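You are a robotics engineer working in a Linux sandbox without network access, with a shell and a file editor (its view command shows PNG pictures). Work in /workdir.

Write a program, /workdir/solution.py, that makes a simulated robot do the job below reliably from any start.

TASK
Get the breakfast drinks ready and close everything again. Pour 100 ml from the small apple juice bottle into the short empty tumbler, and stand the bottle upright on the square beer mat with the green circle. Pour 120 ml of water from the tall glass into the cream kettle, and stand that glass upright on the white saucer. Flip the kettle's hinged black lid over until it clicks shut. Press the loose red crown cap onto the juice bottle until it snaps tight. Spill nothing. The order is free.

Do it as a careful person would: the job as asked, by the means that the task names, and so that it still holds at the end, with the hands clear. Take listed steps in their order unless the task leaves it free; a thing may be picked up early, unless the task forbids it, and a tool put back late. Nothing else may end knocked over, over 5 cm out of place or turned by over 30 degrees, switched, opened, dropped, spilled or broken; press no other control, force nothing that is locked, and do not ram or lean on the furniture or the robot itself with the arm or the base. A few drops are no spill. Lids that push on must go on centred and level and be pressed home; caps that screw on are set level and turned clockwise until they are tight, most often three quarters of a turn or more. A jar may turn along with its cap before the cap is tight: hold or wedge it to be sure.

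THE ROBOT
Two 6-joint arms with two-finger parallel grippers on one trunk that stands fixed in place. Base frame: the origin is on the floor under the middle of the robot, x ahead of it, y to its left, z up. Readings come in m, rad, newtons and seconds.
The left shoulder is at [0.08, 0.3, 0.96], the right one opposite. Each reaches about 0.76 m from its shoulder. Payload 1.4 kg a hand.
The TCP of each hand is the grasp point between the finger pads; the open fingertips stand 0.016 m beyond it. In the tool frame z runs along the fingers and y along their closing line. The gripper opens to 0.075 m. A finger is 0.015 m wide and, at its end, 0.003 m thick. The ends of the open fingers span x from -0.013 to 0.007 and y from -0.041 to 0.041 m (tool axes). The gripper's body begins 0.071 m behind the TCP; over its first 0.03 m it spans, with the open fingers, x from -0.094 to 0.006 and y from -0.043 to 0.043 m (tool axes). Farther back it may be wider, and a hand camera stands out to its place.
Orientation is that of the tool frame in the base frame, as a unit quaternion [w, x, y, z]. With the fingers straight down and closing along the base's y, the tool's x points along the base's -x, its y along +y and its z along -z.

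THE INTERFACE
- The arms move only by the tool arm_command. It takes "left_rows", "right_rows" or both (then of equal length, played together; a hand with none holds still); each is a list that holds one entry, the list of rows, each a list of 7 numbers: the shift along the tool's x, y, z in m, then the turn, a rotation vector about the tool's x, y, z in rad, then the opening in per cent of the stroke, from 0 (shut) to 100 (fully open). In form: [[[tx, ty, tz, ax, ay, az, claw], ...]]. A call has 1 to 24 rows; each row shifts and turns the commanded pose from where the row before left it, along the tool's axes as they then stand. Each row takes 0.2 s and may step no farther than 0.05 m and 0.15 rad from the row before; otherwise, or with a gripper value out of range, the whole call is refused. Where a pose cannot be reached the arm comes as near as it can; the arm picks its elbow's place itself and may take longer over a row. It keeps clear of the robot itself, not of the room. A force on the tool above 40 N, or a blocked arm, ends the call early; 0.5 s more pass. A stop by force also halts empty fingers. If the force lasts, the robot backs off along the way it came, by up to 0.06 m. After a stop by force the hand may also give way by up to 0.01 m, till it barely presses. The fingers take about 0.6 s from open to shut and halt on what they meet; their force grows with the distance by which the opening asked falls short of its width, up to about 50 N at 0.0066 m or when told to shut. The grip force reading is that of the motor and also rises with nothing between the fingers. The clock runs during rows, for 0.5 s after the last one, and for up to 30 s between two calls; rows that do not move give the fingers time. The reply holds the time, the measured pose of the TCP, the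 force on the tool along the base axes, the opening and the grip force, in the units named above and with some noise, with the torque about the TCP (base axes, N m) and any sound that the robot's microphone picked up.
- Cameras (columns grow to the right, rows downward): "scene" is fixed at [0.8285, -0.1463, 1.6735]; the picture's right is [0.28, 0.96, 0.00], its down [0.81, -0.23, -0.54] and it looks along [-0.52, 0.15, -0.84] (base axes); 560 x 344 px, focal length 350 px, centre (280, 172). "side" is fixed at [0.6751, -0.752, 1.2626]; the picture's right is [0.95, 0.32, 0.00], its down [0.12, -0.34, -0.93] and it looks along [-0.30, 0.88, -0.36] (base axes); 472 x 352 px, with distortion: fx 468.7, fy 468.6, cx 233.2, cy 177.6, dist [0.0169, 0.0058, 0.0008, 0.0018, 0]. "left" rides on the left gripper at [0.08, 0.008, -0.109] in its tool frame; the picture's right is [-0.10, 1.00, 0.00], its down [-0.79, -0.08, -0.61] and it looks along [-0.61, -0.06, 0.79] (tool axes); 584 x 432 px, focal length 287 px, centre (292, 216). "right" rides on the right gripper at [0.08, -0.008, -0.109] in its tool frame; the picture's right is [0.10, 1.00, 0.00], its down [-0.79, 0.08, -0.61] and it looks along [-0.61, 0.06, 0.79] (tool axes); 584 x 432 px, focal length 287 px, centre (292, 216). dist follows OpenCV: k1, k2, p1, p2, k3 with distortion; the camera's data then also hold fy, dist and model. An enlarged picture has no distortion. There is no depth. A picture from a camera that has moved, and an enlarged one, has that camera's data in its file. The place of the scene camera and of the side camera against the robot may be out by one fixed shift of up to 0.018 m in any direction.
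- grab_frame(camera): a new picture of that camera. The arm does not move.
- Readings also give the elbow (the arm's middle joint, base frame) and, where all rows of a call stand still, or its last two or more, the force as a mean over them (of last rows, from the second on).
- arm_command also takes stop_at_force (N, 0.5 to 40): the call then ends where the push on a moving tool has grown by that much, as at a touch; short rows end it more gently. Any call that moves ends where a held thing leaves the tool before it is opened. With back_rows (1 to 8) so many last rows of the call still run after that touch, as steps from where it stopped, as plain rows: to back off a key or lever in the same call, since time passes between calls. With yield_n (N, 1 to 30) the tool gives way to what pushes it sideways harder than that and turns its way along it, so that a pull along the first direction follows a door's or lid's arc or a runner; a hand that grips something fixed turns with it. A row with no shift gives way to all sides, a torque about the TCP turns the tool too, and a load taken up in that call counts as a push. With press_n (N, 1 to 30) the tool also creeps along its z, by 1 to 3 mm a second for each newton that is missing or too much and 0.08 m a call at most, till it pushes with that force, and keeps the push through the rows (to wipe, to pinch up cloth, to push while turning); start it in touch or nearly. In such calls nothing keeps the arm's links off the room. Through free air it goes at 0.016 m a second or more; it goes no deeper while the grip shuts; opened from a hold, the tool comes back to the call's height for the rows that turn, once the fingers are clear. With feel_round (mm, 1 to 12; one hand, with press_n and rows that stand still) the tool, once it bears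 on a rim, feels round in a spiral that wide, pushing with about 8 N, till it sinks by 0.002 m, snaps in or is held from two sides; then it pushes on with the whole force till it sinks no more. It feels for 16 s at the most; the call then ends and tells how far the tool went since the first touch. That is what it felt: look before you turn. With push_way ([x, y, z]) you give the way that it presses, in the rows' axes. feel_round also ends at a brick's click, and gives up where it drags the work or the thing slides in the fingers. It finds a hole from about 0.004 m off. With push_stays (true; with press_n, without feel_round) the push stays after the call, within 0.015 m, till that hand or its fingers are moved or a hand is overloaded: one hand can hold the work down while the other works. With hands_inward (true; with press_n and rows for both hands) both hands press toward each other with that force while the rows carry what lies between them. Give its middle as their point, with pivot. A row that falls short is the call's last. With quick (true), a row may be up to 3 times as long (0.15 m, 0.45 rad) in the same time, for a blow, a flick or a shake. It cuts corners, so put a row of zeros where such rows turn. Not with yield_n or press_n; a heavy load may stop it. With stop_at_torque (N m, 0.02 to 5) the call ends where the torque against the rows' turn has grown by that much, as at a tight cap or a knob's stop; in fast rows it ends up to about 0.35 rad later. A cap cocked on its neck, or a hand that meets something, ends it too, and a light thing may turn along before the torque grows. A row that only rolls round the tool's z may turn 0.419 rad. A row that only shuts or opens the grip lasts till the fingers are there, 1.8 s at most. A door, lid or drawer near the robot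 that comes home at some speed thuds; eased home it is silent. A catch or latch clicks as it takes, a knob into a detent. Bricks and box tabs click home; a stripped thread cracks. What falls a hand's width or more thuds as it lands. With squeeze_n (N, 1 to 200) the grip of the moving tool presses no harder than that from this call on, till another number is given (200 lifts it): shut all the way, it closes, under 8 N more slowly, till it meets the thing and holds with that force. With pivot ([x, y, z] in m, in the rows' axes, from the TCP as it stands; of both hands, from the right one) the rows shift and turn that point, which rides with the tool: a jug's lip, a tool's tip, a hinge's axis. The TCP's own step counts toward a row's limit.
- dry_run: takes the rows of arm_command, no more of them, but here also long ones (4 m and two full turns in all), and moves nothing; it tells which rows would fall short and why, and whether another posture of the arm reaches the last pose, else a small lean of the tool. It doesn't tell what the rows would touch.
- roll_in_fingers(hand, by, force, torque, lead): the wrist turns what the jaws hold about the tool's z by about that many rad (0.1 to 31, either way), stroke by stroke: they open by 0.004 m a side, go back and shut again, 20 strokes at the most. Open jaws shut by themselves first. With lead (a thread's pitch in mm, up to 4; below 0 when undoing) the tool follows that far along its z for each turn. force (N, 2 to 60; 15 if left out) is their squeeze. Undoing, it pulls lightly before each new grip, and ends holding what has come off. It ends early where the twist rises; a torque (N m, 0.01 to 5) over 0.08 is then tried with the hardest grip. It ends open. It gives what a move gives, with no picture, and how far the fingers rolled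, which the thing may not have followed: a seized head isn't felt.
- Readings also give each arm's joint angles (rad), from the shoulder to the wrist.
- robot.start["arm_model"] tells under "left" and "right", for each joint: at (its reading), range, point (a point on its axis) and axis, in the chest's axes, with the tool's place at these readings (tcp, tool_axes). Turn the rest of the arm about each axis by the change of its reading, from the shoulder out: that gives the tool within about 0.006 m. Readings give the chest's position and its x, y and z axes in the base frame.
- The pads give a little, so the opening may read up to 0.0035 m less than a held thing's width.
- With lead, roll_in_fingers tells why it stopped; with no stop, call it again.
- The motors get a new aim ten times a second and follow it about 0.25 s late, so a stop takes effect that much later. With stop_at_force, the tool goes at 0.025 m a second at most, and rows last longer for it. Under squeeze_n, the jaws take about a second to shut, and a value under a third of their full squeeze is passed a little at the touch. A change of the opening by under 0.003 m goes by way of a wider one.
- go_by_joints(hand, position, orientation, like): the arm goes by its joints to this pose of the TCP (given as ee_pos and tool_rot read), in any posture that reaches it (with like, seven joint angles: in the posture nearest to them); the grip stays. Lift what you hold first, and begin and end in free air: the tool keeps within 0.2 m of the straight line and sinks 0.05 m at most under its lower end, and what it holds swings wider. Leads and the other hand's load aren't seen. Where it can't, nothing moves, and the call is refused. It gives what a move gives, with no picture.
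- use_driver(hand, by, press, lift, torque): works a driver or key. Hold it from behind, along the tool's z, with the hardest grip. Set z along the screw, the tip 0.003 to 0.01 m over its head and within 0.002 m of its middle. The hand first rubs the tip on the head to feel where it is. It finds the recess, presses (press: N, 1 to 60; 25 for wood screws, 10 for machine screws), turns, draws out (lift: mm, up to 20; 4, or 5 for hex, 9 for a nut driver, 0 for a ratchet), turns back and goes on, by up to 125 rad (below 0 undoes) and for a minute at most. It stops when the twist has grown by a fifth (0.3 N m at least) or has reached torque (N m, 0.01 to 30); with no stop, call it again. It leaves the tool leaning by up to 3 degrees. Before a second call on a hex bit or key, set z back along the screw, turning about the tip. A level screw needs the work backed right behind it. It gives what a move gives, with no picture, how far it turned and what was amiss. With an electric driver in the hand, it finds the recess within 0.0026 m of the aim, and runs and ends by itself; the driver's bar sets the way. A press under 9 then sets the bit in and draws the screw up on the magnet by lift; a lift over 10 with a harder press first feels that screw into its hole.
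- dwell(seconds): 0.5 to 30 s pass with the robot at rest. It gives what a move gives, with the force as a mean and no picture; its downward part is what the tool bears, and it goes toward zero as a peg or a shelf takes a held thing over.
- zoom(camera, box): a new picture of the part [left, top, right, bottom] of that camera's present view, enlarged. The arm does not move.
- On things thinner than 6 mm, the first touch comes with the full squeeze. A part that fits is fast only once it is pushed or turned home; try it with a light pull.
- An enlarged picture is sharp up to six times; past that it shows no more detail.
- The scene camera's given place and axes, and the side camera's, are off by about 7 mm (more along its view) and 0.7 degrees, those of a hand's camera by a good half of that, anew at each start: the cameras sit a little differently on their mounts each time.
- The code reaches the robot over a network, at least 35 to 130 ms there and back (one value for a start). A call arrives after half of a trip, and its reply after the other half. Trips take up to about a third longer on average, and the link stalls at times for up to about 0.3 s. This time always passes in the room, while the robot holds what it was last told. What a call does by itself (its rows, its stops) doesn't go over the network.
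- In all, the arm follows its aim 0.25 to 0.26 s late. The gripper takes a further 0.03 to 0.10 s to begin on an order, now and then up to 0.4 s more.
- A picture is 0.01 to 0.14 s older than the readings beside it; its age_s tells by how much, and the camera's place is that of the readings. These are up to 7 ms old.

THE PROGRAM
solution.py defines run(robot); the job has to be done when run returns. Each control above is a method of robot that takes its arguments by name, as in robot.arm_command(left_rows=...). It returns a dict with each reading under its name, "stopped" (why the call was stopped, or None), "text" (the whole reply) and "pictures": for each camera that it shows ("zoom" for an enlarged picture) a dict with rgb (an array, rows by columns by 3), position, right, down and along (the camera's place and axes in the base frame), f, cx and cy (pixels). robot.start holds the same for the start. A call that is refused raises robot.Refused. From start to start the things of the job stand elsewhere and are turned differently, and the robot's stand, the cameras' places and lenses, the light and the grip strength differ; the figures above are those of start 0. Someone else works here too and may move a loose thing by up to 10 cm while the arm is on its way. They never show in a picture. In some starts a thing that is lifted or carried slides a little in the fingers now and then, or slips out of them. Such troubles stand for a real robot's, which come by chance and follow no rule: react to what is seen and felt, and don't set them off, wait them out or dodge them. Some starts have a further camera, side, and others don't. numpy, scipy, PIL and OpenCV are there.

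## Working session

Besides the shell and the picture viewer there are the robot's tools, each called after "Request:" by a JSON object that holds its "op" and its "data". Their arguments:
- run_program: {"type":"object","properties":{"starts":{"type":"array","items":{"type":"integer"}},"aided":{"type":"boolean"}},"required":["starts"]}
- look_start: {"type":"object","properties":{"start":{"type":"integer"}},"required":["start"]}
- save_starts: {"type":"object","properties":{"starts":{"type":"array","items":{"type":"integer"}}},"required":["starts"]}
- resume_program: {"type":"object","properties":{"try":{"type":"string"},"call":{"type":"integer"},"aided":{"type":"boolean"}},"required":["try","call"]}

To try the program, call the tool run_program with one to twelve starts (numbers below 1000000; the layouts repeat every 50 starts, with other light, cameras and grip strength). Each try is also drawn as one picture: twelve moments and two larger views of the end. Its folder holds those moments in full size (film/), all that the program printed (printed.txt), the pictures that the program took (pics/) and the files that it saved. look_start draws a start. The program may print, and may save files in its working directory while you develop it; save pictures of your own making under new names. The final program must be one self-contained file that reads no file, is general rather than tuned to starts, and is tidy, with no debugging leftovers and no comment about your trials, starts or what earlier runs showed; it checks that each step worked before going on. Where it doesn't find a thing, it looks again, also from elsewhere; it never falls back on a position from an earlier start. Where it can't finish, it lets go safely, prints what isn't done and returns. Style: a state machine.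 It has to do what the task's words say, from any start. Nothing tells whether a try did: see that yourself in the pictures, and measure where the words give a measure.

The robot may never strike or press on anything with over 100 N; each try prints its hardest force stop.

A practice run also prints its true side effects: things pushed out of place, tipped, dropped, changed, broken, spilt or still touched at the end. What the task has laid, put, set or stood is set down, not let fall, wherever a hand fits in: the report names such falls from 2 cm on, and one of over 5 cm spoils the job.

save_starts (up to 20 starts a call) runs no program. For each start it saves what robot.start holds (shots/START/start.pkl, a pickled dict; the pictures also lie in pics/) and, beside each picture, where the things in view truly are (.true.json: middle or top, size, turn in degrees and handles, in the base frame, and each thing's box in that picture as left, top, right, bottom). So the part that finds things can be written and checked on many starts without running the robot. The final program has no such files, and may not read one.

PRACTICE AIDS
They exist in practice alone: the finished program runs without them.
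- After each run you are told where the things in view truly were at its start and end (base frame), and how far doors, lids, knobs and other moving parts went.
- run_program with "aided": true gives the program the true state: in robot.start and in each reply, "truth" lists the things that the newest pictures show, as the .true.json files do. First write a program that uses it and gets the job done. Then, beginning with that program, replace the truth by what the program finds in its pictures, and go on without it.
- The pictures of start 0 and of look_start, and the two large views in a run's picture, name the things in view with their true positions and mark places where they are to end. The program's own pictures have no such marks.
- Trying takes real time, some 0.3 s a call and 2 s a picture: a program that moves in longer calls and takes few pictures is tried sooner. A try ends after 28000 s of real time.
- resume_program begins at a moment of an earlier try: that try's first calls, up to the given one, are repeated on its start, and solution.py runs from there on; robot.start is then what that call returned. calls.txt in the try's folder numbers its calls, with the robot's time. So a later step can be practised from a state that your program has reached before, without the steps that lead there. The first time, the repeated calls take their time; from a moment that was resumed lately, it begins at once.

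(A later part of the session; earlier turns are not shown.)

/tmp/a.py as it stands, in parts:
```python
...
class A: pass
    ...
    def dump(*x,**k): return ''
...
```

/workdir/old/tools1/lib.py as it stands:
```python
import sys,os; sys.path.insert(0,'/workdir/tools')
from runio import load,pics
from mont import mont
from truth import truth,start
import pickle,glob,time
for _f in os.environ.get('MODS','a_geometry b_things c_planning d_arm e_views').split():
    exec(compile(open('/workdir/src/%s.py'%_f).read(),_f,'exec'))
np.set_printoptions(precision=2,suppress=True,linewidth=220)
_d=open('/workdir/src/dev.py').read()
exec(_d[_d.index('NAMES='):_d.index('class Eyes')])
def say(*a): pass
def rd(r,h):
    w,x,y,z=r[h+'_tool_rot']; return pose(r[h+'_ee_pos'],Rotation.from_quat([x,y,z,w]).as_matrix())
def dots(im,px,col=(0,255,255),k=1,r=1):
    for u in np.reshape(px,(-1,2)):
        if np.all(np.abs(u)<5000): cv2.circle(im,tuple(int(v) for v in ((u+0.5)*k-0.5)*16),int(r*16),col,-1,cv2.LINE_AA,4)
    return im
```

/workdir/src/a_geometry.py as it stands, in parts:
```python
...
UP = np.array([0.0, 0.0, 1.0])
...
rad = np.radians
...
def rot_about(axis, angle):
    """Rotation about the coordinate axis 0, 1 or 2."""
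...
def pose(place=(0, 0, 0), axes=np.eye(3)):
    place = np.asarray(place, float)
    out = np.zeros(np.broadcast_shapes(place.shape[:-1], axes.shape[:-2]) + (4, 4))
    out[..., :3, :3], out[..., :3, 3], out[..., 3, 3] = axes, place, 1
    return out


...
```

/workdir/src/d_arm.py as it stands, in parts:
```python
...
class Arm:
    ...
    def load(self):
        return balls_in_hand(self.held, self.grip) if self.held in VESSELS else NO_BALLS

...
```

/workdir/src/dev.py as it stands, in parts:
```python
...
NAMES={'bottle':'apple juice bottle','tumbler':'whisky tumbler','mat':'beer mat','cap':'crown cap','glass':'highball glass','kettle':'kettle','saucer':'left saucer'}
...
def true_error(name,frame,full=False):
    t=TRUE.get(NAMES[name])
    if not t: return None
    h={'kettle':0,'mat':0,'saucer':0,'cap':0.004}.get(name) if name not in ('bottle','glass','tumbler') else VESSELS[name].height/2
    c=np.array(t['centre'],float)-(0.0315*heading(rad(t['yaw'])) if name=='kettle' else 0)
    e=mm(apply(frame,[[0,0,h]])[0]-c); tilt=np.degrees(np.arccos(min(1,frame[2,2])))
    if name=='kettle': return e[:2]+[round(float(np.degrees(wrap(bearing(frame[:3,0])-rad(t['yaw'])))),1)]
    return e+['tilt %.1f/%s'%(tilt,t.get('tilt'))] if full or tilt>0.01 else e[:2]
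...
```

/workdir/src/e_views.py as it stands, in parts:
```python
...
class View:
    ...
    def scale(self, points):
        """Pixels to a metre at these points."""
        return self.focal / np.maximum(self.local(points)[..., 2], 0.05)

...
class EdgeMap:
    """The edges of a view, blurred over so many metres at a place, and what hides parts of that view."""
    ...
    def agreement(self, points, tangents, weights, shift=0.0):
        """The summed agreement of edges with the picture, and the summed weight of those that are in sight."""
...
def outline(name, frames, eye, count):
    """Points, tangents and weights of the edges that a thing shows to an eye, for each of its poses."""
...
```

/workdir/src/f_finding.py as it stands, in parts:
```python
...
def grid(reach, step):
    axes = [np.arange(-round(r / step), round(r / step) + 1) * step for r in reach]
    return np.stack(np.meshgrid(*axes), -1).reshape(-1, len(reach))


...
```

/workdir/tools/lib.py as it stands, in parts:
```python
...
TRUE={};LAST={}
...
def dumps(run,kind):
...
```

```bash
cd /workdir && cat > /tmp/g1.py <<'E'
exec(open('/workdir/tools/lib.py').read())
import glob
rows=[]
for run in sorted(os.path.basename(p) for p in glob.glob('/workdir/runs/017_*')):
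    for e in dumps(run,'grip'):
        name,first,tool=e['name'],e['first'],e['tool']
        if first[2,2]<0.94 or not e['views']: continue
        t=TRUE[NAMES[name]]; v=e['views'][0]
        em=EdgeMap(v,first[:3,3],0.0008,e['blockers'])
        h=(np.linalg.inv(first)@tool)[2,3]
        turns=rad(np.arange(-14,14.1,1)); slides=np.arange(-0.028,0.0071,0.0035)
        T,S=np.meshgrid(turns,slides,indexing='ij')
        frames=first@pose(h*UP,rot_about(1,T))@pose((S-h)[...,None]*UP)
        ed=outline(name,frames.reshape(-1,4,4),v.camera[:3,3],48)
        sh=grid([0.0061,0.0061],0.0015); sc=[]
        for s in sh:
            a,seen=em.agreement(*ed,s*v.scale(first[:3,3])); sc.append((a/ed[2].shape[-1],seen/ed[2].shape[-1]))
        sc=np.array(sc).reshape(len(sh),2,len(turns),len(slides))
        rows.append(dict(run=run,call=e['call'],name=name,sc=sc.astype(np.float32),sh=sh,turns=turns,slides=slides,tilt=t['tilt'],ferr=true_error(name,first,True),ftilt=np.degrees(np.arccos(min(1,first[2,2])))))
pickle.dump(rows,open('/tmp/g1.pkl','wb'))
E
time OMP_NUM_THREADS=1 python3 /tmp/g1.py; cat > /tmp/g2.py <<'E'
import pickle,numpy as np
rows=pickle.load(open('/tmp/g1.pkl','rb'))
for r in rows:
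    sc=r['sc'][:,0]; seen=r['sc'][:,1]; sh=r['sh']; T=np.degrees(r['turns']); S=r['slides']*1e3
    i0,j0=np.argmin(abs(T)),np.argmin(abs(S))
    k0=sc[:,i0,j0].argmax(); h0=sc[k0,i0,j0]
    pen=0.0008*(np.linalg.norm(sh,axis=1)*1e3)[:,None,None]**2+0.006*np.abs(T)[:,None]+0.003*np.abs(S)
    k,i,j=np.unravel_index((sc-pen).argmax(),sc.shape)
    k2,i2,j2=np.unravel_index((sc).argmax(),sc.shape)
    print(r['run'][9:],r['call'],r['name'][0],'h0 %.2f/%.2f'%(h0,seen[k0,i0,j0]),'| pen t %3.0f s %5.1f %.2f'%(T[i],S[j],sc[k,i,j]),'| raw t %3.0f s %5.1f %.2f'%(T[i2],S[j2],sc[k2,i2,j2]),'| true tilt',r['tilt'],'first %.1f'%r['ftilt'],r['ferr'][:3])
E
python3 /tmp/g2.py
```

```text
0 57 g h0 0.62/0.87 | pen t   0 s  -0.0 0.62 | raw t   0 s   3.5 0.62 | true tilt 0 first 0.2 [-3.3, 0.3, -0.7]
0 71 g h0 0.57/0.89 | pen t   0 s  -0.0 0.57 | raw t   0 s   7.0 0.60 | true tilt 1 first 0.5 [-3.3, 3.1, -0.2]
0 78 g h0 0.60/0.90 | pen t   0 s   7.0 0.62 | raw t   0 s   7.0 0.62 | true tilt 1 first 0.3 [1.5, -4.1, 0.4]
0 126 b h0 0.53/0.87 | pen t   1 s  -0.0 0.54 | raw t   1 s  -3.5 0.54 | true tilt 0 first 0.2 [-1.8, -2.7, 0.3]
0 141 b h0 0.58/0.95 | pen t   0 s  -3.5 0.59 | raw t   0 s  -3.5 0.59 | true tilt 0 first 0.2 [-3.0, -1.5, 3.0]
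0 148 b h0 0.45/0.82 | pen t   0 s  -0.0 0.45 | raw t   0 s  -0.0 0.45 | true tilt 1 first 0.5 [1.8, -1.4, 2.2]
0 168 b h0 0.59/0.95 | pen t   0 s  -3.5 0.60 | raw t   0 s  -3.5 0.60 | true tilt 0 first 0.3 [-2.9, -1.6, 3.0]
0 175 b h0 0.48/0.82 | pen t   0 s  -0.0 0.48 | raw t   1 s  -7.0 0.49 | true tilt 1 first 0.6 [2.4, -2.0, 2.4]
1 85 g h0 0.49/0.84 | pen t   1 s  -0.0 0.53 | raw t   1 s  -7.0 0.54 | true tilt 1 first 0.4 [-0.2, 0.4, -0.2]
1 103 g h0 0.41/0.91 | pen t  -3 s   3.5 0.53 | raw t  -3 s  -3.5 0.54 | true tilt 4 first 0.7 [5.0, -4.1, 4.7]
1 169 b h0 0.48/0.68 | pen t   0 s  -0.0 0.48 | raw t   0 s  -0.0 0.48 | true tilt 0 first 0.3 [1.2, -1.1, 1.3]
10 57 g h0 0.43/0.67 | pen t   0 s  -0.0 0.43 | raw t  -1 s   7.0 0.45 | true tilt 0 first 0.2 [-0.4, 1.2, 0.3]
10 71 g h0 0.49/0.94 | pen t  -1 s  -0.0 0.57 | raw t  -1 s  -0.0 0.57 | true tilt 1 first 0.3 [-1.0, 2.1, 1.9]
10 87 g h0 0.40/0.94 | pen t  -2 s  -0.0 0.52 | raw t  -2 s   3.5 0.53 | true tilt 5 first 2.9 [0.9, 3.1, 3.0]
10 103 g h0 0.38/0.94 | pen t  -2 s  -0.0 0.53 | raw t  -3 s  -3.5 0.54 | true tilt 4 first 1.2 [1.9, 2.3, 2.8]
10 119 g h0 0.39/0.94 | pen t  -2 s  -0.0 0.52 | raw t  -2 s   3.5 0.54 | true tilt 3 first 0.1 [1.5, 2.1, 2.8]
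10 126 g h0 0.41/0.88 | pen t  -3 s  -0.0 0.56 | raw t  -3 s  -0.0 0.56 | true tilt 1 first 2.4 [1.8, 1.3, 0.3]
10 174 b h0 0.58/0.88 | pen t   1 s  -0.0 0.59 | raw t   1 s  -0.0 0.59 | true tilt 0 first 0.4 [-1.3, -1.9, 1.0]
10 189 b h0 0.44/0.84 | pen t   0 s  -0.0 0.44 | raw t   0 s  -7.0 0.45 | true tilt 1 first 1.3 [-2.3, -1.7, 4.2]
10 205 b h0 0.26/0.84 | pen t  -4 s  -0.0 0.42 | raw t  -4 s  -7.0 0.42 | true tilt 1 first 4.2 [-1.5, 0.2, 5.4]
10 256 b h0 0.53/0.88 | pen t   0 s   3.5 0.55 | raw t   0 s   3.5 0.55 | true tilt 1 first 0.3 [-1.6, 1.8, -0.0]
10 271 b h0 0.39/0.85 | pen t  -1 s  -0.0 0.41 | raw t  -1 s  -3.5 0.42 | true tilt 4 first 4.4 [-1.5, -0.7, 3.7]
10 278 b h0 0.52/0.84 | pen t   0 s   3.5 0.54 | raw t  -1 s   7.0 0.55 | true tilt 1 first 0.1 [-1.5, 1.1, 0.9]
18 57 g h0 0.65/0.91 | pen t   0 s   3.5 0.67 | raw t   0 s   7.0 0.68 | true tilt 0 first 0.2 [-2.1, -1.7, 0.3]
18 72 g h0 0.46/0.94 | pen t   0 s   3.5 0.49 | raw t   0 s   3.5 0.49 | true tilt 1 first 0.7 [1.6, -3.9, -0.2]
18 79 g h0 0.61/0.93 | pen t  -1 s   3.5 0.66 | raw t   0 s   7.0 0.66 | true tilt 1 first 0.6 [-0.8, -4.4, -2.4]
18 126 b h0 0.58/0.95 | pen t   0 s  -0.0 0.58 | raw t   1 s  -3.5 0.59 | true tilt 0 first 0.2 [-3.0, 2.9, -0.6]
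18 143 b h0 0.34/0.67 | pen t   0 s  -0.0 0.34 | raw t  -1 s   3.5 0.35 | true tilt 14 first 13.7 [-3.7, 2.8, 0.9]
18 161 b h0 0.35/0.67 | pen t  -1 s  -0.0 0.38 | raw t  -3 s  -0.0 0.39 | true tilt 4 first 3.8 [-4.9, 2.6, -0.3]
18 179 b h0 0.34/0.68 | pen t   0 s  -0.0 0.34 | raw t  -1 s   3.5 0.36 | true tilt 4 first 3.6 [-5.8, 2.3, -0.2]
18 186 b h0 0.44/0.89 | pen t  -1 s  -0.0 0.48 | raw t  -1 s  -0.0 0.48 | true tilt 2 first 2.4 [-3.7, -0.7, -3.3]
21 205 g h0 0.09/0.19 | pen t   0 s  -0.0 0.09 | raw t   0 s   7.0 0.10 | true tilt 0 first 0.1 [-1.7, -3.5, -0.7]
21 220 g h0 0.15/0.32 | pen t   0 s  -0.0 0.15 | raw t  -8 s   7.0 0.17 | true tilt 1 first 0.2 [-0.5, -2.0, -1.3]
21 227 g h0 0.09/0.21 | pen t   0 s  -0.0 0.09 | raw t   7 s  -3.5 0.10 | true tilt 1 first 0.2 [2.6, -2.8, -0.4]
21 244 g h0 0.09/0.22 | pen t   0 s  -0.0 0.08 | raw t   8 s   3.5 0.10 | true tilt 1 first 0.3 [2.8, -3.1, -0.3]
21 306 b h0 0.48/0.83 | pen t  -1 s   3.5 0.50 | raw t  -1 s   7.0 0.50 | true tilt 0 first 0.2 [-1.7, 0.4, -0.4]
21 343 b h0 0.44/0.84 | pen t  -1 s   7.0 0.48 | raw t  -1 s   7.0 0.48 | true tilt 2 first 2.8 [-2.9, 0.7, -3.4]
4 57 g h0 0.55/0.92 | pen t  -1 s  -0.0 0.58 | raw t  -1 s   7.0 0.59 | true tilt 1 first 0.4 [-1.2, 0.9, -0.7]
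4 72 g h0 0.55/0.95 | pen t  -1 s  -0.0 0.57 | raw t   0 s   7.0 0.58 | true tilt 0 first 0.0 [0.5, 3.2, 0.2]
4 89 g h0 0.55/0.92 | pen t   0 s  -0.0 0.55 | raw t  -1 s  -0.0 0.57 | true tilt 0 first 0.2 [0.0, 3.4, 1.1]
4 96 g h0 0.49/0.82 | pen t  -2 s  -0.0 0.52 | raw t   0 s   7.0 0.52 | true tilt 2 first 0.3 [0.8, -2.6, 1.6]
4 143 b h0 0.51/0.95 | pen t   0 s  -0.0 0.51 | raw t   0 s  -3.5 0.51 | true tilt 0 first 0.1 [1.3, 0.5, -0.6]
4 157 b h0 0.43/0.96 | pen t   0 s  -0.0 0.43 | raw t  -1 s   7.0 0.44 | true tilt 0 first 0.3 [2.0, 2.6, -0.6]
4 173 b h0 0.39/0.96 | pen t  -1 s  -0.0 0.43 | raw t  -1 s   3.5 0.43 | true tilt 0 first 0.4 [1.8, 2.9, -0.1]
4 180 b h0 0.51/0.96 | pen t  -1 s   3.5 0.57 | raw t  -1 s   3.5 0.57 | true tilt 0 first 0.2 [3.0, 0.4, -2.5]
5 59 g h0 0.60/0.90 | pen t   0 s  -0.0 0.60 | raw t   0 s   7.0 0.62 | true tilt 0 first 0.2 [-0.2, -4.9, -0.6]
5 74 g h0 0.33/0.51 | pen t  -1 s  -0.0 0.35 | raw t  -1 s  -7.0 0.35 | true tilt 2 first 0.8 [-5.6, -4.7, -0.2]
5 93 g h0 0.22/0.52 | pen t  -5 s  -3.5 0.36 | raw t  -5 s  -3.5 0.36 | true tilt 6 first 0.3 [-8.8, -5.9, 0.3]
5 100 g h0 0.40/0.96 | pen t  -4 s  -0.0 0.61 | raw t  -4 s  -3.5 0.61 | true tilt 5 first 0.3 [-1.4, -10.4, 3.2]
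5 151 b h0 0.57/0.94 | pen t   0 s  -0.0 0.57 | raw t   0 s  -7.0 0.58 | true tilt 0 first 0.1 [-0.7, -0.7, -0.8]
5 166 b h0 0.40/0.71 | pen t  -1 s  -0.0 0.43 | raw t  -1 s   7.0 0.43 | true tilt 1 first 0.5 [4.8, -1.3, -1.3]
5 183 b h0 0.40/0.69 | pen t  -1 s  -0.0 0.42 | raw t  -1 s   7.0 0.43 | true tilt 1 first 0.5 [5.2, -1.2, -1.6]
5 190 b h0 0.50/0.90 | pen t  -1 s  -0.0 0.52 | raw t  -1 s  -0.0 0.52 | true tilt 1 first 0.3 [4.3, -1.3, -1.8]
7 57 b h0 0.54/0.96 | pen t   0 s  -0.0 0.54 | raw t   0 s   3.5 0.55 | true tilt 0 first 0.1 [-3.6, 0.4, -0.8]
7 73 b h0 0.42/0.93 | pen t   0 s  -0.0 0.42 | raw t   0 s  -0.0 0.42 | true tilt 2 first 1.9 [-4.4, 2.0, 1.4]
7 90 b h0 0.40/0.93 | pen t   0 s  -0.0 0.40 | raw t   0 s  -0.0 0.40 | true tilt 1 first 0.7 [-4.4, 1.5, 2.1]
7 97 b h0 0.53/0.91 | pen t   0 s  -0.0 0.53 | raw t   2 s   7.0 0.54 | true tilt 0 first 0.2 [-2.3, 3.5, -0.9]
7 177 g h0 0.54/0.85 | pen t   0 s  -0.0 0.54 | raw t   0 s   7.0 0.56 | true tilt 1 first 0.2 [-2.7, -2.9, -0.8]
7 192 g h0 0.57/0.95 | pen t   0 s   3.5 0.62 | raw t   0 s   3.5 0.62 | true tilt 1 first 1.2 [-4.3, -3.7, -2.0]
7 243 g h0 0.51/0.79 | pen t   1 s  -0.0 0.54 | raw t   1 s  -0.0 0.54 | true tilt 0 first 0.2 [-0.5, -4.5, -0.3]
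7 293 g h0 0.50/0.77 | pen t   0 s   7.0 0.53 | raw t   0 s   7.0 0.53 | true tilt 0 first 0.1 [-1.7, -4.2, 0.1]
7 347 g h0 0.42/0.73 | pen t   1 s   7.0 0.46 | raw t   1 s   7.0 0.46 | true tilt 2 first 0.3 [-1.0, -2.2, -0.3]
7 361 g h0 0.44/0.95 | pen t   0 s   7.0 0.51 | raw t   0 s   7.0 0.51 | true tilt 1 first 0.6 [-2.8, -2.4, -3.7]
7 377 g h0 0.45/0.96 | pen t   1 s   7.0 0.52 | raw t   1 s   7.0 0.52 | true tilt 10 first 9.7 [-2.2, -2.5, -5.2]
7 384 g h0 0.51/0.88 | pen t   0 s   7.0 0.60 | raw t   0 s   7.0 0.60 | true tilt 2 first 0.8 [-3.2, 1.1, -5.6]
real	0m26.498s
user	0m24.570s
sys	0m0.602s
```

```bash
cd /workdir && W=170 tools/lg 017_start21 20 260 "MOVED\|lift 0\|grip glass" | head -90
```

```text
[28] locate kettle ['scene', 'left', 'left', 'left', 'left', 'left', 'right', 'right', 'right', 'right', 'right'] reach 0.34 moved [76.4, -152.0, 0.0] q 0.71 seen 6.75 er
[28] locate glass ['scene', 'left', 'left', 'left', 'left', 'left', 'right', 'right', 'right', 'right', 'right'] reach 0.34 moved [25.4, 50.2, 0.0] q 0.64 seen 7.41 err [
[28] locate tumbler ['scene', 'left', 'left', 'left', 'left', 'left', 'right', 'right', 'right', 'right', 'right'] reach 0.34 moved [165.4, 306.6, 0.0] q 0.47 seen 5.62 e
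[28] locate bottle ['scene', 'left', 'left', 'left', 'left', 'left', 'right', 'right', 'right', 'right', 'right'] reach 0.34 moved [102.2, 66.2, 0.0] q 0.47 seen 5.66 err
[35] survey fitting 0.91 of 58 {'cap': [-2.9, 1.4], 'mat': [-2.2, 1.0], 'saucer': [-2.8, 0.7], 'kettle': [-1.7, -2.0, 1.1], 'glass': [-2.0, -1.2], 'tumbler': [-1.6, -0.7]
[36] level bottle ['scene'] 0.1178 217.0 ml q 0.60 seen 1.00 rival 0.46
[37] level glass ['scene'] 0.0995 197.5 ml q 0.75 seen 1.00 rival 0.42
[37] order bottle [-4.6, 29.4]
[37] order glass [21.8, 24.4]
[37] STATE clear_hands survey t 53.5
[37] STATE choose survey t 53.5
[37] STATE check_drink glass t 53.5
[38] locate kettle ['scene'] reach 0.035 moved [1.2, 0.6, 0.0] q 0.80 seen 1.00 err [-0.5, -1.4, 1.2]
[39] locate glass ['scene'] reach 0.035 moved [0.6, 0.6, 0.0] q 0.68 seen 1.00 err [-1.4, -0.6]
[40] locate tumbler ['scene'] reach 0.035 moved [0.0, 0.0, 0.0] q 0.69 seen 1.00 err [-1.6, -0.7]
[41] locate bottle ['scene'] reach 0.035 moved [0.6, 2.0, 0.0] q 0.64 seen 0.85 err [-0.2, 2.3]
[41] standing off by [310.3] true [-280.8, -137.3]
[41] STATE take_vessel glass t 53.5
[42] locate kettle ['scene'] reach 0.035 moved [1.2, 0.6, 0.0] q 0.80 seen 1.00 err [-0.5, -1.4, 1.2]
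[42] plan glass right [21.8] [4.8, 0.0, 93.7] pitch 15
[45] locate glass ['scene', 'right'] reach 0.035 moved [2.0, -0.6, 0.0] q 0.37 seen 1.29 err [0.0, -1.8]
[50] locate glass ['scene', 'right'] reach 0.035 moved [2.0, -0.6, 0.0] q 0.34 seen 0.99 err [0.0, -1.8]
[52] lookout glass left merit -0.56 [0.5185 0.2026 0.9714]
[54] locate glass ['scene', 'right', 'left'] reach 0.13 moved [1.2, -2.0, 0.0] q 0.43 seen 1.80 err [-0.8, -3.2]
[57] locate glass ['scene', 'left', 'right', 'scene', 'right', 'left'] reach 0.008 moved [-0.6, -0.6, 0.0] q 0.41 seen 3.60 err [-1.4, -3.8]
[58] lookout glass left merit -1.01 [0.4263 0.362 1.0517]
[60] locate glass ['scene', 'right', 'left', 'left'] reach 0.13 moved [0.6, -2.6, 0.0] q 0.47 seen 2.72 err [-1.4, -3.8]
[63] locate glass ['scene', 'left', 'right', 'scene', 'right', 'left', 'left'] reach 0.008 moved [-1.4, 2.6, 0.0] q 0.42 seen 4.67 err [-2.8, -1.2]
[64] lookout glass left merit -1.01 [0.396 0.0778 1.0961]
[66] locate glass ['scene', 'right', 'left', 'left', 'left'] reach 0.30000000000000004 moved [0.6, -2.6, 0.0] q 0.44 seen 2.90 err [-1.4, -3.8]
[69] locate glass ['scene', 'left', 'right', 'scene', 'right', 'left', 'left', 'left'] reach 0.008 moved [0.6, 0.2, 0.0] q 0.38 seen 4.08 err [-0.8, -3.6]
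[70] TROUBLE the glass is not to be found
[70] STATE recover glass t 120.1
[70] STATE clear_hands glass t 120.1
[72] STATE choose glass t 127.5
[72] STATE check_drink glass t 127.5
[73] locate kettle ['scene'] reach 0.035 moved [1.2, 0.6, 0.0] q 0.81 seen 1.00 err [-0.5, -1.4, 0.7]
[74] lookout glass left merit -0.27 [0.52 0.1869 0.9581]
[76] locate glass ['scene', 'left'] reach 0.13 moved [0.0, -0.6, 0.0] q 0.55 seen 1.94 err [-2.0, -1.8]
[78] locate glass ['scene', 'left', 'scene', 'left'] reach 0.008 moved [0.6, 1.2, 0.0] q 0.55 seen 3.89 err [-1.4, -0.6]
[80] locate tumbler ['scene'] reach 0.035 moved [0.0, 0.0, 0.0] q 0.69 seen 1.00 err [-1.6, -0.7]
[81] locate bottle ['scene'] reach 0.035 moved [-0.6, 2.6, 0.0] q 0.64 seen 0.84 err [-1.4, 2.9]
[81] standing off by [311.1] true [-280.8, -137.3]
[81] STATE take_vessel glass t 138.9
[82] locate kettle ['scene'] reach 0.035 moved [1.2, 0.6, 0.0] q 0.81 seen 1.00 err [-0.5, -1.4, 0.7]
[82] plan glass right [21.2] [4.8, 0.0, 93.7] pitch 15
[85] locate glass ['scene', 'right'] reach 0.035 moved [1.8, -1.2, 0.0] q 0.37 seen 1.30 err [0.4, -1.8]
[90] locate glass ['scene', 'right'] reach 0.035 moved [34.4, 35.0, 0.0] q 0.28 seen 1.08 err [33.0, 34.4]
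[92] lookout glass left merit -0.57 [0.5161 0.209 0.9754]
[94] locate glass ['scene', 'right', 'left'] reach 0.13 moved [0.6, -2.6, 0.0] q 0.40 seen 1.81 err [-0.8, -3.2]
[97] locate glass ['scene', 'left', 'right', 'scene', 'right', 'left'] reach 0.008 moved [0.0, 0.0, 0.0] q 0.41 seen 3.62 err [-0.8, -3.2]
[98] lookout glass left merit -1.02 [0.4269 0.3626 1.0517]
[100] locate glass ['scene', 'right', 'left', 'left'] reach 0.13 moved [-0.6, -2.6, 0.0] q 0.46 seen 2.72 err [-2.0, -3.2]
[103] locate glass ['scene', 'left', 'right', 'scene', 'right', 'left', 'left'] reach 0.008 moved [-0.8, 1.4, 0.0] q 0.42 seen 4.59 err [-2.8, -1.8]
[104] lookout glass left merit -0.98 [0.3928 0.0685 1.0983]
[106] locate glass ['scene', 'right', 'left', 'left', 'left'] reach 0.30000000000000004 moved [0.0, -2.6, 0.0] q 0.43 seen 2.88 err [-1.4, -3.2]
[109] locate glass ['scene', 'left', 'right', 'scene', 'right', 'left', 'left', 'left'] reach 0.008 moved [0.6, 0.0, 0.0] q 0.37 seen 4.03 err [-0.8, -3.2]
[110] TROUBLE the glass is not to be found
[110] STATE recover glass t 184.0
[110] STATE clear_hands glass t 184.0
[112] STATE choose glass t 191.3
[112] STATE check_drink glass t 191.3
[113] locate kettle ['scene'] reach 0.035 moved [1.2, 0.6, 0.0] q 0.80 seen 1.00 err [-0.5, -1.4, 1.2]
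[114] lookout glass left merit -0.27 [0.5206 0.1875 0.9581]
[116] locate glass ['scene', 'left'] reach 0.13 moved [0.6, -1.4, 0.0] q 0.54 seen 1.95 err [-0.8, -2.0]
[118] locate glass ['scene', 'left', 'scene', 'left'] reach 0.008 moved [-0.6, 0.8, 0.0] q 0.54 seen 3.89 err [-1.4, -1.2]
[120] locate tumbler ['scene'] reach 0.035 moved [0.0, 0.0, 0.0] q 0.69 seen 1.00 err [-1.6, -0.7]
[121] locate bottle ['scene'] reach 0.035 moved [0.6, 2.0, 0.0] q 0.64 seen 0.85 err [-0.2, 2.3]
[121] standing off by [310.8] true [-280.8, -137.3]
[121] STATE take_vessel glass t 202.9
[122] locate kettle ['scene'] reach 0.035 moved [1.2, 0.6, 0.0] q 0.80 seen 1.00 err [-0.5, -1.4, 1.2]
[122] plan glass right [21.3] [4.8, 0.0, 93.7] pitch 15
[126] locate glass ['scene', 'right'] reach 0.035 moved [2.0, -0.6, 0.0] q 0.38 seen 1.19 err [0.6, -1.8]
[134] locate glass ['scene', 'right'] reach 0.035 moved [1.2, -0.6, 0.0] q 0.33 seen 0.99 err [-0.2, -1.8]
[136] lookout glass left merit -0.56 [0.5164 0.2008 0.9709]
[138] locate glass ['scene', 'right', 'left'] reach 0.13 moved [0.6, -1.4, 0.0] q 0.40 seen 1.82 err [-0.8, -2.6]
[141] locate glass ['scene', 'left', 'right', 'scene', 'right', 'left'] reach 0.008 moved [0.0, -0.6, 0.0] q 0.39 seen 3.62 err [-0.8, -3.2]
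[142] lookout glass left merit -1.01 [0.4269 0.362 1.0517]
[144] locate glass ['scene', 'right', 'left', 'left'] reach 0.13 moved [-0.6, -2.0, 0.0] q 0.46 seen 2.74 err [-2.0, -3.2]
[147] locate glass ['scene', 'left', 'right', 'scene', 'right', 'left', 'left'] reach 0.008 moved [-0.8, 1.4, 0.0] q 0.41 seen 4.62 err [-2.8, -1.8]
[148] lookout glass left merit -1.06 [0.448 0.1247 1.0865]
[150] locate glass ['scene', 'right', 'left', 'left', 'left'] reach 0.30000000000000004 moved [-0.6, -2.0, 0.0] q 0.44 seen 3.13 err [-2.0, -3.2]
[153] locate glass ['scene', 'left', 'right', 'scene', 'right', 'left', 'left', 'left'] reach 0.008 moved [1.2, 0.8, 0.0] q 0.40 seen 4.57 err [-0.8, -2.4]
[154] TROUBLE the glass is not to be found
[154] STATE recover glass t 251.5
[154] STATE clear_hands glass t 251.5
[156] STATE choose glass t 258.8
[156] STATE check_drink bottle t 258.8
[157] locate kettle ['scene'] reach 0.035 moved [1.4, 0.8, 0.0] q 0.80 seen 1.00 err [-0.3, -1.2, 4.5]
[158] lookout glass left merit -0.27 [0.5206 0.1869 0.9581]
```

```bash
cd /workdir && W=170 tools/lg 017_start18 195 360 "MOVED\|lift 0\|grip glass" | grep -v "locate \(kettle\|tumbler\|glass\|bottle\)" | head -80
```

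```text
[195] STATE clear_hands bottle t 256.2
[197] STATE choose bottle t 262.7
[197] STATE check_drink bottle t 262.7
[201] standing off by [1.7] true [-3.6, -0.5]
[201] STATE clear_hands bottle t 262.7
[201] STATE choose bottle t 262.7
[201] STATE take_cap cap t 262.7
[202] locate cap ['scene'] reach 0.035 moved [0.6, 0.0, 0.0] q 0.94 seen 1.00 err [-3.7, 0.0]
[206] cap plan left [34.4] pitch 12
[209] locate cap ['scene', 'left'] reach 0.035 moved [0.2, 0.0, 0.0] q 0.66 seen 2.00 err [-4.1, 0.0]
[216] locate cap ['scene', 'left'] reach 0.035 moved [7.0, -2.6, 0.0] q 0.62 seen 1.73 err [2.7, -2.6]
[218] lookout cap right merit -0.26 [0.2701 0.0074 0.9047]
[221] locate cap ['scene', 'left', 'right'] reach 0.13 moved [7.0, -2.6, 0.0] q 0.61 seen 1.94 err [2.7, -2.6]
[224] locate cap ['scene', 'left', 'right', 'scene', 'left', 'right'] reach 0.008 moved [0.0, 0.0, 0.0] q 0.60 seen 3.83 err [2.7, -2.6]
[226] lookout cap right merit -0.66 [ 0.4196 -0.1497 1.0588]
[228] locate cap ['scene', 'left', 'right', 'right'] reach 0.13 moved [6.6, -2.6, 0.0] q 0.49 seen 2.79 err [2.3, -2.6]
[231] locate cap ['scene', 'left', 'right', 'scene', 'left', 'right', 'right'] reach 0.008 moved [0.6, 0.0, 0.0] q 0.47 seen 5.54 err [2.9, -2.6]
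[232] lookout cap right merit -0.74 [ 0.1731 -0.0722 1.1385]
[234] locate cap ['scene', 'left', 'right', 'right', 'right'] reach 0.30000000000000004 moved [6.6, -2.6, 0.0] q 0.45 seen 3.17 err [2.3, -2.6]
[237] locate cap ['scene', 'left', 'right', 'scene', 'left', 'right', 'right', 'right'] reach 0.008 moved [0.6, 0.0, 0.0] q 0.48 seen 5.33 err [2.9, -2.6]
[238] TROUBLE the cap is not to be found
[238] STATE recover cap t 310.0
[238] STATE clear_hands cap t 310.0
[240] STATE choose cap t 315.9
[240] STATE take_cap cap t 315.9
[241] lookout cap right merit -0.13 [0.3977 0.0395 0.8602]
[244] locate cap ['scene', 'right'] reach 0.13 moved [-2.0, 4.0, 0.0] q 0.76 seen 2.00 err [-6.3, 4.0]
[246] locate cap ['scene', 'right', 'scene', 'right'] reach 0.008 moved [0.0, 0.6, 0.0] q 0.70 seen 4.00 err [-6.3, 4.6]
[252] cap plan left [34.4] pitch 12
[255] locate cap ['scene', 'left'] reach 0.035 moved [2.2, -4.4, 0.0] q 0.66 seen 2.00 err [-4.1, 0.2]
[262] locate cap ['scene', 'left'] reach 0.035 moved [9.0, -6.4, 0.0] q 0.63 seen 1.96 err [2.7, -1.8]
[264] lookout cap right merit -0.33 [0.2766 0.015 0.9034]
[267] locate cap ['scene', 'left', 'right'] reach 0.13 moved [9.0, -6.4, 0.0] q 0.52 seen 2.29 err [2.7, -1.8]
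[270] locate cap ['scene', 'left', 'right', 'scene', 'left', 'right'] reach 0.008 moved [0.0, 0.0, 0.0] q 0.51 seen 4.58 err [2.7, -1.8]
[272] lookout cap right merit -0.66 [ 0.4167 -0.1461 1.0676]
[275] locate cap ['scene', 'left', 'right', 'right'] reach 0.13 moved [9.0, -6.4, 0.0] q 0.45 seen 3.21 err [2.7, -1.8]
[278] locate cap ['scene', 'left', 'right', 'scene', 'left', 'right', 'right'] reach 0.008 moved [0.0, 0.0, 0.0] q 0.47 seen 6.10 err [2.7, -1.8]
[280] lookout cap right merit -0.72 [ 0.1402 -0.0914 1.163 ]
[282] locate cap ['scene', 'left', 'right', 'right', 'right'] reach 0.30000000000000004 moved [9.0, -6.4, 0.0] q 0.44 seen 3.44 err [2.7, -1.8]
[285] locate cap ['scene', 'left', 'right', 'scene', 'left', 'right', 'right', 'right'] reach 0.008 moved [0.0, 0.0, 0.0] q 0.48 seen 5.65 err [2.7, -1.8]
[286] TROUBLE the cap is not to be found
[286] STATE recover cap t 380.1
[286] STATE clear_hands cap t 380.1
[288] STATE choose cap t 385.6
[288] STATE take_cap cap t 385.6
[289] lookout cap right merit -0.13 [0.3875 0.06 0.8688]
[291] locate cap ['scene', 'right'] reach 0.13 moved [3.2, 2.6, 0.0] q 0.68 seen 2.00 err [-3.1, 7.2]
[293] locate cap ['scene', 'right', 'scene', 'right'] reach 0.008 moved [0.0, 0.6, 0.0] q 0.64 seen 4.00 err [-3.1, 7.8]
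[298] cap plan left [34.4] pitch 12
[301] locate cap ['scene', 'left'] reach 0.035 moved [-0.6, -7.8, 0.0] q 0.69 seen 2.00 err [-3.7, 0.0]
[303] lookout cap right merit -0.17 [0.2972 0.0166 0.9106]
[305] locate cap ['scene', 'left', 'right'] reach 0.13 moved [-1.2, -6.4, 0.0] q 0.64 seen 3.00 err [-4.3, 1.4]
[308] locate cap ['scene', 'left', 'right', 'scene', 'left', 'right'] reach 0.008 moved [0.6, -1.2, 0.0] q 0.62 seen 6.00 err [-3.7, 0.2]
[309] STATE clear_hands cap t 413.1
[310] STATE choose cap t 417.0
[310] STATE take_cap cap t 417.0
[311] locate cap ['scene'] reach 0.035 moved [0.0, 0.0, 0.0] q 0.94 seen 1.00 err [-3.7, 0.2]
[315] cap plan left [34.4] pitch 12
[318] locate cap ['scene', 'left'] reach 0.035 moved [0.0, -0.6, 0.0] q 0.66 seen 2.00 err [-3.7, -0.4]
[325] locate cap ['scene', 'left'] reach 0.035 moved [5.6, -3.0, 0.0] q 0.63 seen 1.73 err [1.9, -2.8]
[326] grasp cap width 0.0285 tool err [1.1, -1.2, 2.9]
[327] cap in hand [8.2, -0.4, -0.0] q 0.66 grip [-8.9, -0.4, 18.8] err [4.3, -2.2, -1.0, 'tilt 0.0/0']
[328] STATE carry_cap cap t 431.7
[332] cap in hand [0.0, 0.2, -1.4] q 0.80 grip [-8.6, -0.2, 20.2] err [3.7, 1.9, -2.2, 'tilt 0.4/0']
[332] STATE aim_cap cap t 435.0
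[333] lower 0.032 model [-0.4, -0.1, 31.8] true cap-mouth ([-6.0, -1.0, 33.0], 1, 0)
[334] mouth [3.2, 0.8, 0.0] q 0.64 seen 0.77 err [1.2, 0.8] cap err [3.6, 0.9, -1.2, 'tilt 0.4/1']
[335] lower 0.022 model [0.3, -0.6, 25.8] true cap-mouth ([-2.0, -1.0, 28.0], 0, 0)
[336] mouth [-0.2, 0.0, 0.0] q 0.64 seen 0.76 err [1.0, 0.8] cap err [3.5, 1.2, -2.2, 'tilt 0.4/0']
[337] lower 0.014 model [-0.2, -0.1, 14.7] true cap-mouth ([-3.0, -1.0, 16.0], 0, 0)
[338] lower 0.009 model [0.3, -0.1, 9.5] true cap-mouth ([-2.0, -1.0, 11.0], 0, 0)
[339] lower 0.005 model [0.1, 0.4, 4.5] true cap-mouth ([-3.0, -1.0, 6.0], 0, 0)
[340] lower 0.003 model [0.6, -0.6, 3.0] true cap-mouth ([-2.0, -1.0, 5.0], 0, 0)
[341] lower 0.003 model [-0.8, 0.0, 1.5] true cap-mouth ([-3.0, -1.0, 3.0], 0, 0)
[342] lower 0.003 model [0.0, -0.1, 1.3] true cap-mouth ([-3.0, -1.0, 3.0], 0, 0)
[342] STATE press_cap cap t 445.4
[343] lower -0.006 model [2.1, 0.5, -2.0] true cap-mouth ([-1.0, -1.0, -0.0], 0, 0)
[344] press 2 model [0.6, -0.0, 0.4] true cap-mouth ([-1.0, 0.0, -1.0], 1, 0)
[345] press 4 model [1.0, 0.3, 0.6] true cap-mouth ([-1.0, 0.0, -1.0], 1, 0)
[346] REPLY arm_command None ['heard: snap']
```

```bash
cd /workdir && grep -h "MOVED" runs/017_*/out.txt | grep -v "highball\|apple juice" | head; for s in 0 4 5 7 10 18 21; do echo == $s; W=150 tools/lg 017_start$s 0 999 | grep "PULSE\|POURED\|level\|pour plan" | grep -v "^\[3[0-9]\]" | sed "s/\['scene'\]//"; done
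```

```text
== 0
[60] pour plan [17.4] way/turn [-88. 60.] [137.8, 17.7, -0.8]
[68] PULSE glass peak 79.19 error 0.00 expect 112.0 from 193.3
[73] level glass  0.0463 73.4 ml q 0.64 seen 1.00 rival 0.52
[73] POURED glass 120.0 (expected 112.0) error now 0.93
[129] pour plan [27.1] way/turn [-44. 67.] [55.7, 15.0, -2.2]
[138] PULSE bottle peak 87.51 error 0.00 expect 75.0 from 213.3
[143] level tumbler  0.0370 77.8 ml q 0.58 seen 1.00 rival 0.86
[150] level tumbler  0.0373 78.8 ml q 0.59 seen 1.00 rival 0.86
[152] level tumbler ['scene', 'left'] 0.0368 76.9 ml q 0.62 seen 2.00 rival 0.79
[153] POURED bottle 76.9 (expected 75.0) error now 0.17
[165] PULSE bottle peak 88.03 error 0.17 expect 23.0 from 136.4
[170] level tumbler  0.0440 103.7 ml q 0.66 seen 1.00 rival 0.75
[170] POURED bottle 103.7 (expected 99.9) error now 0.57
== 4
[60] pour plan [26.2] way/turn [-116. 72.] [56.4, 17.8, -8.3]
[69] PULSE glass peak 79.40 error 0.00 expect 112.0 from 191.5
[74] level glass  0.0478 76.8 ml q 0.68 seen 1.00 rival 0.49
[74] POURED glass 114.8 (expected 112.0) error now 0.32
[86] PULSE glass peak 78.34 error 0.32 expect 5.1 from 76.8
[91] level glass  0.0448 70.0 ml q 0.66 seen 1.00 rival 0.43
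[91] POURED glass 121.6 (expected 119.8) error now 0.66
[146] pour plan [27.6] way/turn [-67. 74.] [48.8, 16.5, -7.3]
[154] PULSE bottle peak 87.28 error 0.00 expect 75.0 from 216.3
[159] level tumbler  0.0378 80.6 ml q 0.59 seen 1.00 rival 0.79
[159] POURED bottle 80.6 (expected 75.0) error now 0.49
[170] PULSE bottle peak 87.36 error 0.49 expect 19.3 from 135.7
[175] level tumbler  0.0420 96.3 ml q 0.59 seen 1.00 rival 0.45
[175] POURED bottle 96.3 (expected 99.9) error now 0.06
== 5
[62] pour plan [17.5] way/turn [105. -77.] [143.8, 19.4, 5.6]
[71] PULSE glass peak 79.13 error 0.00 expect 112.0 from 193.9
[76] level glass  0.0503 82.5 ml q 0.56 seen 1.00 rival 0.02
[76] POURED glass 111.4 (expected 112.0) error now -0.07
[90] PULSE glass peak 78.71 error -0.07 expect 8.5 from 82.5
[95] level glass  0.0480 77.4 ml q 0.45 seen 1.00 rival -0.13
[102] level glass  0.0453 71.1 ml q 0.64 seen 1.00 rival 0.21
[102] POURED glass 122.8 (expected 119.9) error now 0.42
[154] pour plan [27.4] way/turn [-97. 63.] [45.8, 15.2, -5.8]
[163] PULSE bottle peak 87.23 error 0.00 expect 75.0 from 217.0
[168] level tumbler  0.0310 56.1 ml q 0.60 seen 1.00 rival 0.63
[168] POURED bottle 56.1 (expected 75.0) error now -1.70
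[180] PULSE bottle peak 90.22 error -1.70 expect 43.9 from 160.9
[185] level tumbler  0.0425 98.1 ml q 0.63 seen 1.00 rival 0.56
[185] POURED bottle 98.1 (expected 100.0) error now -1.87
== 7
[60] pour plan [26.7] way/turn [-88. 75.] [54.9, 19.1, -3.2]
[70] PULSE bottle peak 87.23 error 0.00 expect 75.0 from 217.0
[75] level tumbler  0.0353 71.5 ml q 0.68 seen 1.00 rival 0.69
[75] POURED bottle 71.5 (expected 75.0) error now -0.31
[87] PULSE bottle peak 88.43 error -0.31 expect 28.5 from 145.6
[92] level tumbler  0.0445 105.6 ml q 0.67 seen 1.00 rival 0.45
[92] POURED bottle 105.6 (expected 100.0) error now 0.25
[180] pour plan [16.2] way/turn [-72. 70.] [152.0, 18.3, -2.6]
[189] PULSE glass peak 79.13 error 0.00 expect 112.0 from 193.9
[194] level glass  0.0490 79.6 ml q 0.59 seen 1.00 rival 0.42
[194] POURED glass 114.3 (expected 112.0) error now 0.26
[246] pour plan [16.6] way/turn [104. -70.] [151.1, 14.7, -0.8]
[296] pour plan [16.5] way/turn [104. -70.] [151.1, 14.7, -0.8]
[350] pour plan [16.2] way/turn [-70. 74.] [157.3, 13.7, -0.3]
[358] PULSE glass peak 78.16 error 0.26 expect 5.5 from 79.6
[363] level glass  0.0488 79.1 ml q 0.64 seen 1.00 rival 0.26
[363] POURED glass 114.9 (expected 119.8) error now -1.08
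[374] PULSE glass peak 79.46 error -1.08 expect 5.0 from 79.1
[379] level glass  0.0478 76.8 ml q 0.64 seen 1.00 rival 0.15
[379] POURED glass 117.1 (expected 119.9) error now -1.71
== 10
[60] pour plan [28.4] way/turn [-57. 72.] [46.3, 20.7, -4.9]
[68] PULSE glass peak 78.99 error 0.00 expect 112.0 from 195.1
[73] level glass  0.0500 81.9 ml q 0.70 seen 0.90 rival 0.48
[73] POURED glass 113.2 (expected 112.0) error now 0.14
[84] PULSE glass peak 78.23 error 0.14 expect 6.6 from 81.9
[89] level glass  0.0495 80.8 ml q 0.73 seen 0.92 rival 0.40
[89] POURED glass 114.3 (expected 119.8) error now -1.18
[100] PULSE glass peak 79.47 error -1.18 expect 5.5 from 80.8
[105] level glass  0.0490 79.6 ml q 0.63 seen 0.92 rival 0.58
[105] POURED glass 115.5 (expected 119.9) error now -2.27
[116] PULSE glass peak 80.44 error -2.27 expect 4.3 from 79.6
[121] level glass  0.0455 71.7 ml q 0.65 seen 0.96 rival 0.59
[121] POURED glass 123.5 (expected 119.8) error now -1.56
[177] pour plan [25.3] way/turn [-21. 77.] [64.2, 19.2, 7.3]
[186] PULSE bottle peak 87.18 error 0.00 expect 75.0 from 217.7
[191] level tumbler  0.0348 69.6 ml q 0.48 seen 1.00 rival 0.83
[191] POURED bottle 69.6 (expected 75.0) error now -0.47
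[202] PULSE bottle peak 88.60 error -0.47 expect 30.3 from 148.1
[207] level tumbler  0.0418 95.3 ml q 0.54 seen 1.00 rival 0.54
[207] POURED bottle 95.3 (expected 100.0) error now -0.95
[259] pour plan [25.2] way/turn [-18. 84.] [69.4, 18.5, 6.6]
[268] PULSE bottle peak 87.78 error -0.95 expect 4.5 from 122.4
[273] level tumbler  0.0440 103.7 ml q 0.59 seen 1.00 rival 0.48
[273] POURED bottle 103.7 (expected 99.9) error now -0.34
== 18
[60] pour plan [14.5] way/turn [-51. 67.] [154.2, 16.4, 1.6]
[69] PULSE glass peak 79.13 error 0.00 expect 112.0 from 193.9
[74] level glass  0.0478 76.8 ml q 0.64 seen 1.00 rival 0.27
[74] POURED glass 117.1 (expected 112.0) error now 0.60
[129] pour plan [26.5] way/turn [-76. 80.] [65.0, 18.1, -3.5]
[140] PULSE bottle peak 87.20 error 0.00 expect 75.0 from 217.4
[145] level tumbler  0.0353 71.5 ml q 0.57 seen 0.85 rival 0.75
[145] POURED bottle 71.5 (expected 75.0) error now -0.31
[158] PULSE bottle peak 88.40 error -0.31 expect 28.5 from 145.9
[163] level tumbler  0.0405 90.7 ml q 0.61 seen 0.90 rival 0.71
[163] POURED bottle 90.7 (expected 100.0) error now -1.30
[176] PULSE bottle peak 88.56 error -1.30 expect 9.3 from 126.7
[181] level tumbler  0.0435 101.8 ml q 0.51 seen 1.00 rival 0.75
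[181] POURED bottle 101.8 (expected 100.0) error now -1.06
== 21
[208] pour plan [27.7] way/turn [-61. 84.] [59.8, 19.3, -4.7]
[217] PULSE glass peak 78.72 error 0.00 expect 112.0 from 197.5
[222] level glass  0.0273 30.5 ml q 0.00 seen 0.00 rival 0.00
[229] level glass  0.0273 30.5 ml q 0.00 seen 0.00 rival 0.00
[231] level glass ['scene', 'left'] 0.0448 70.0 ml q 0.60 seen 1.00 rival 0.58
[232] POURED glass 127.5 (expected 112.0) error now 1.81
[309] pour plan [27.2] way/turn [-85. 84.] [68.7, 17.9, 2.3]
[318] PULSE bottle peak 87.23 error 0.00 expect 75.0 from 217.0
[322] level tumbler  0.0343 67.8 ml q 0.64 seen 1.00 rival 0.54
[322] POURED bottle 67.8 (expected 75.0) error now -0.63
[334] PULSE bottle peak 88.86 error -0.63 expect 32.1 from 149.2
[338] level tumbler  0.0423 97.2 ml q 0.65 seen 1.00 rival 0.41
[338] POURED bottle 97.2 (expected 99.9) error now -0.91
```

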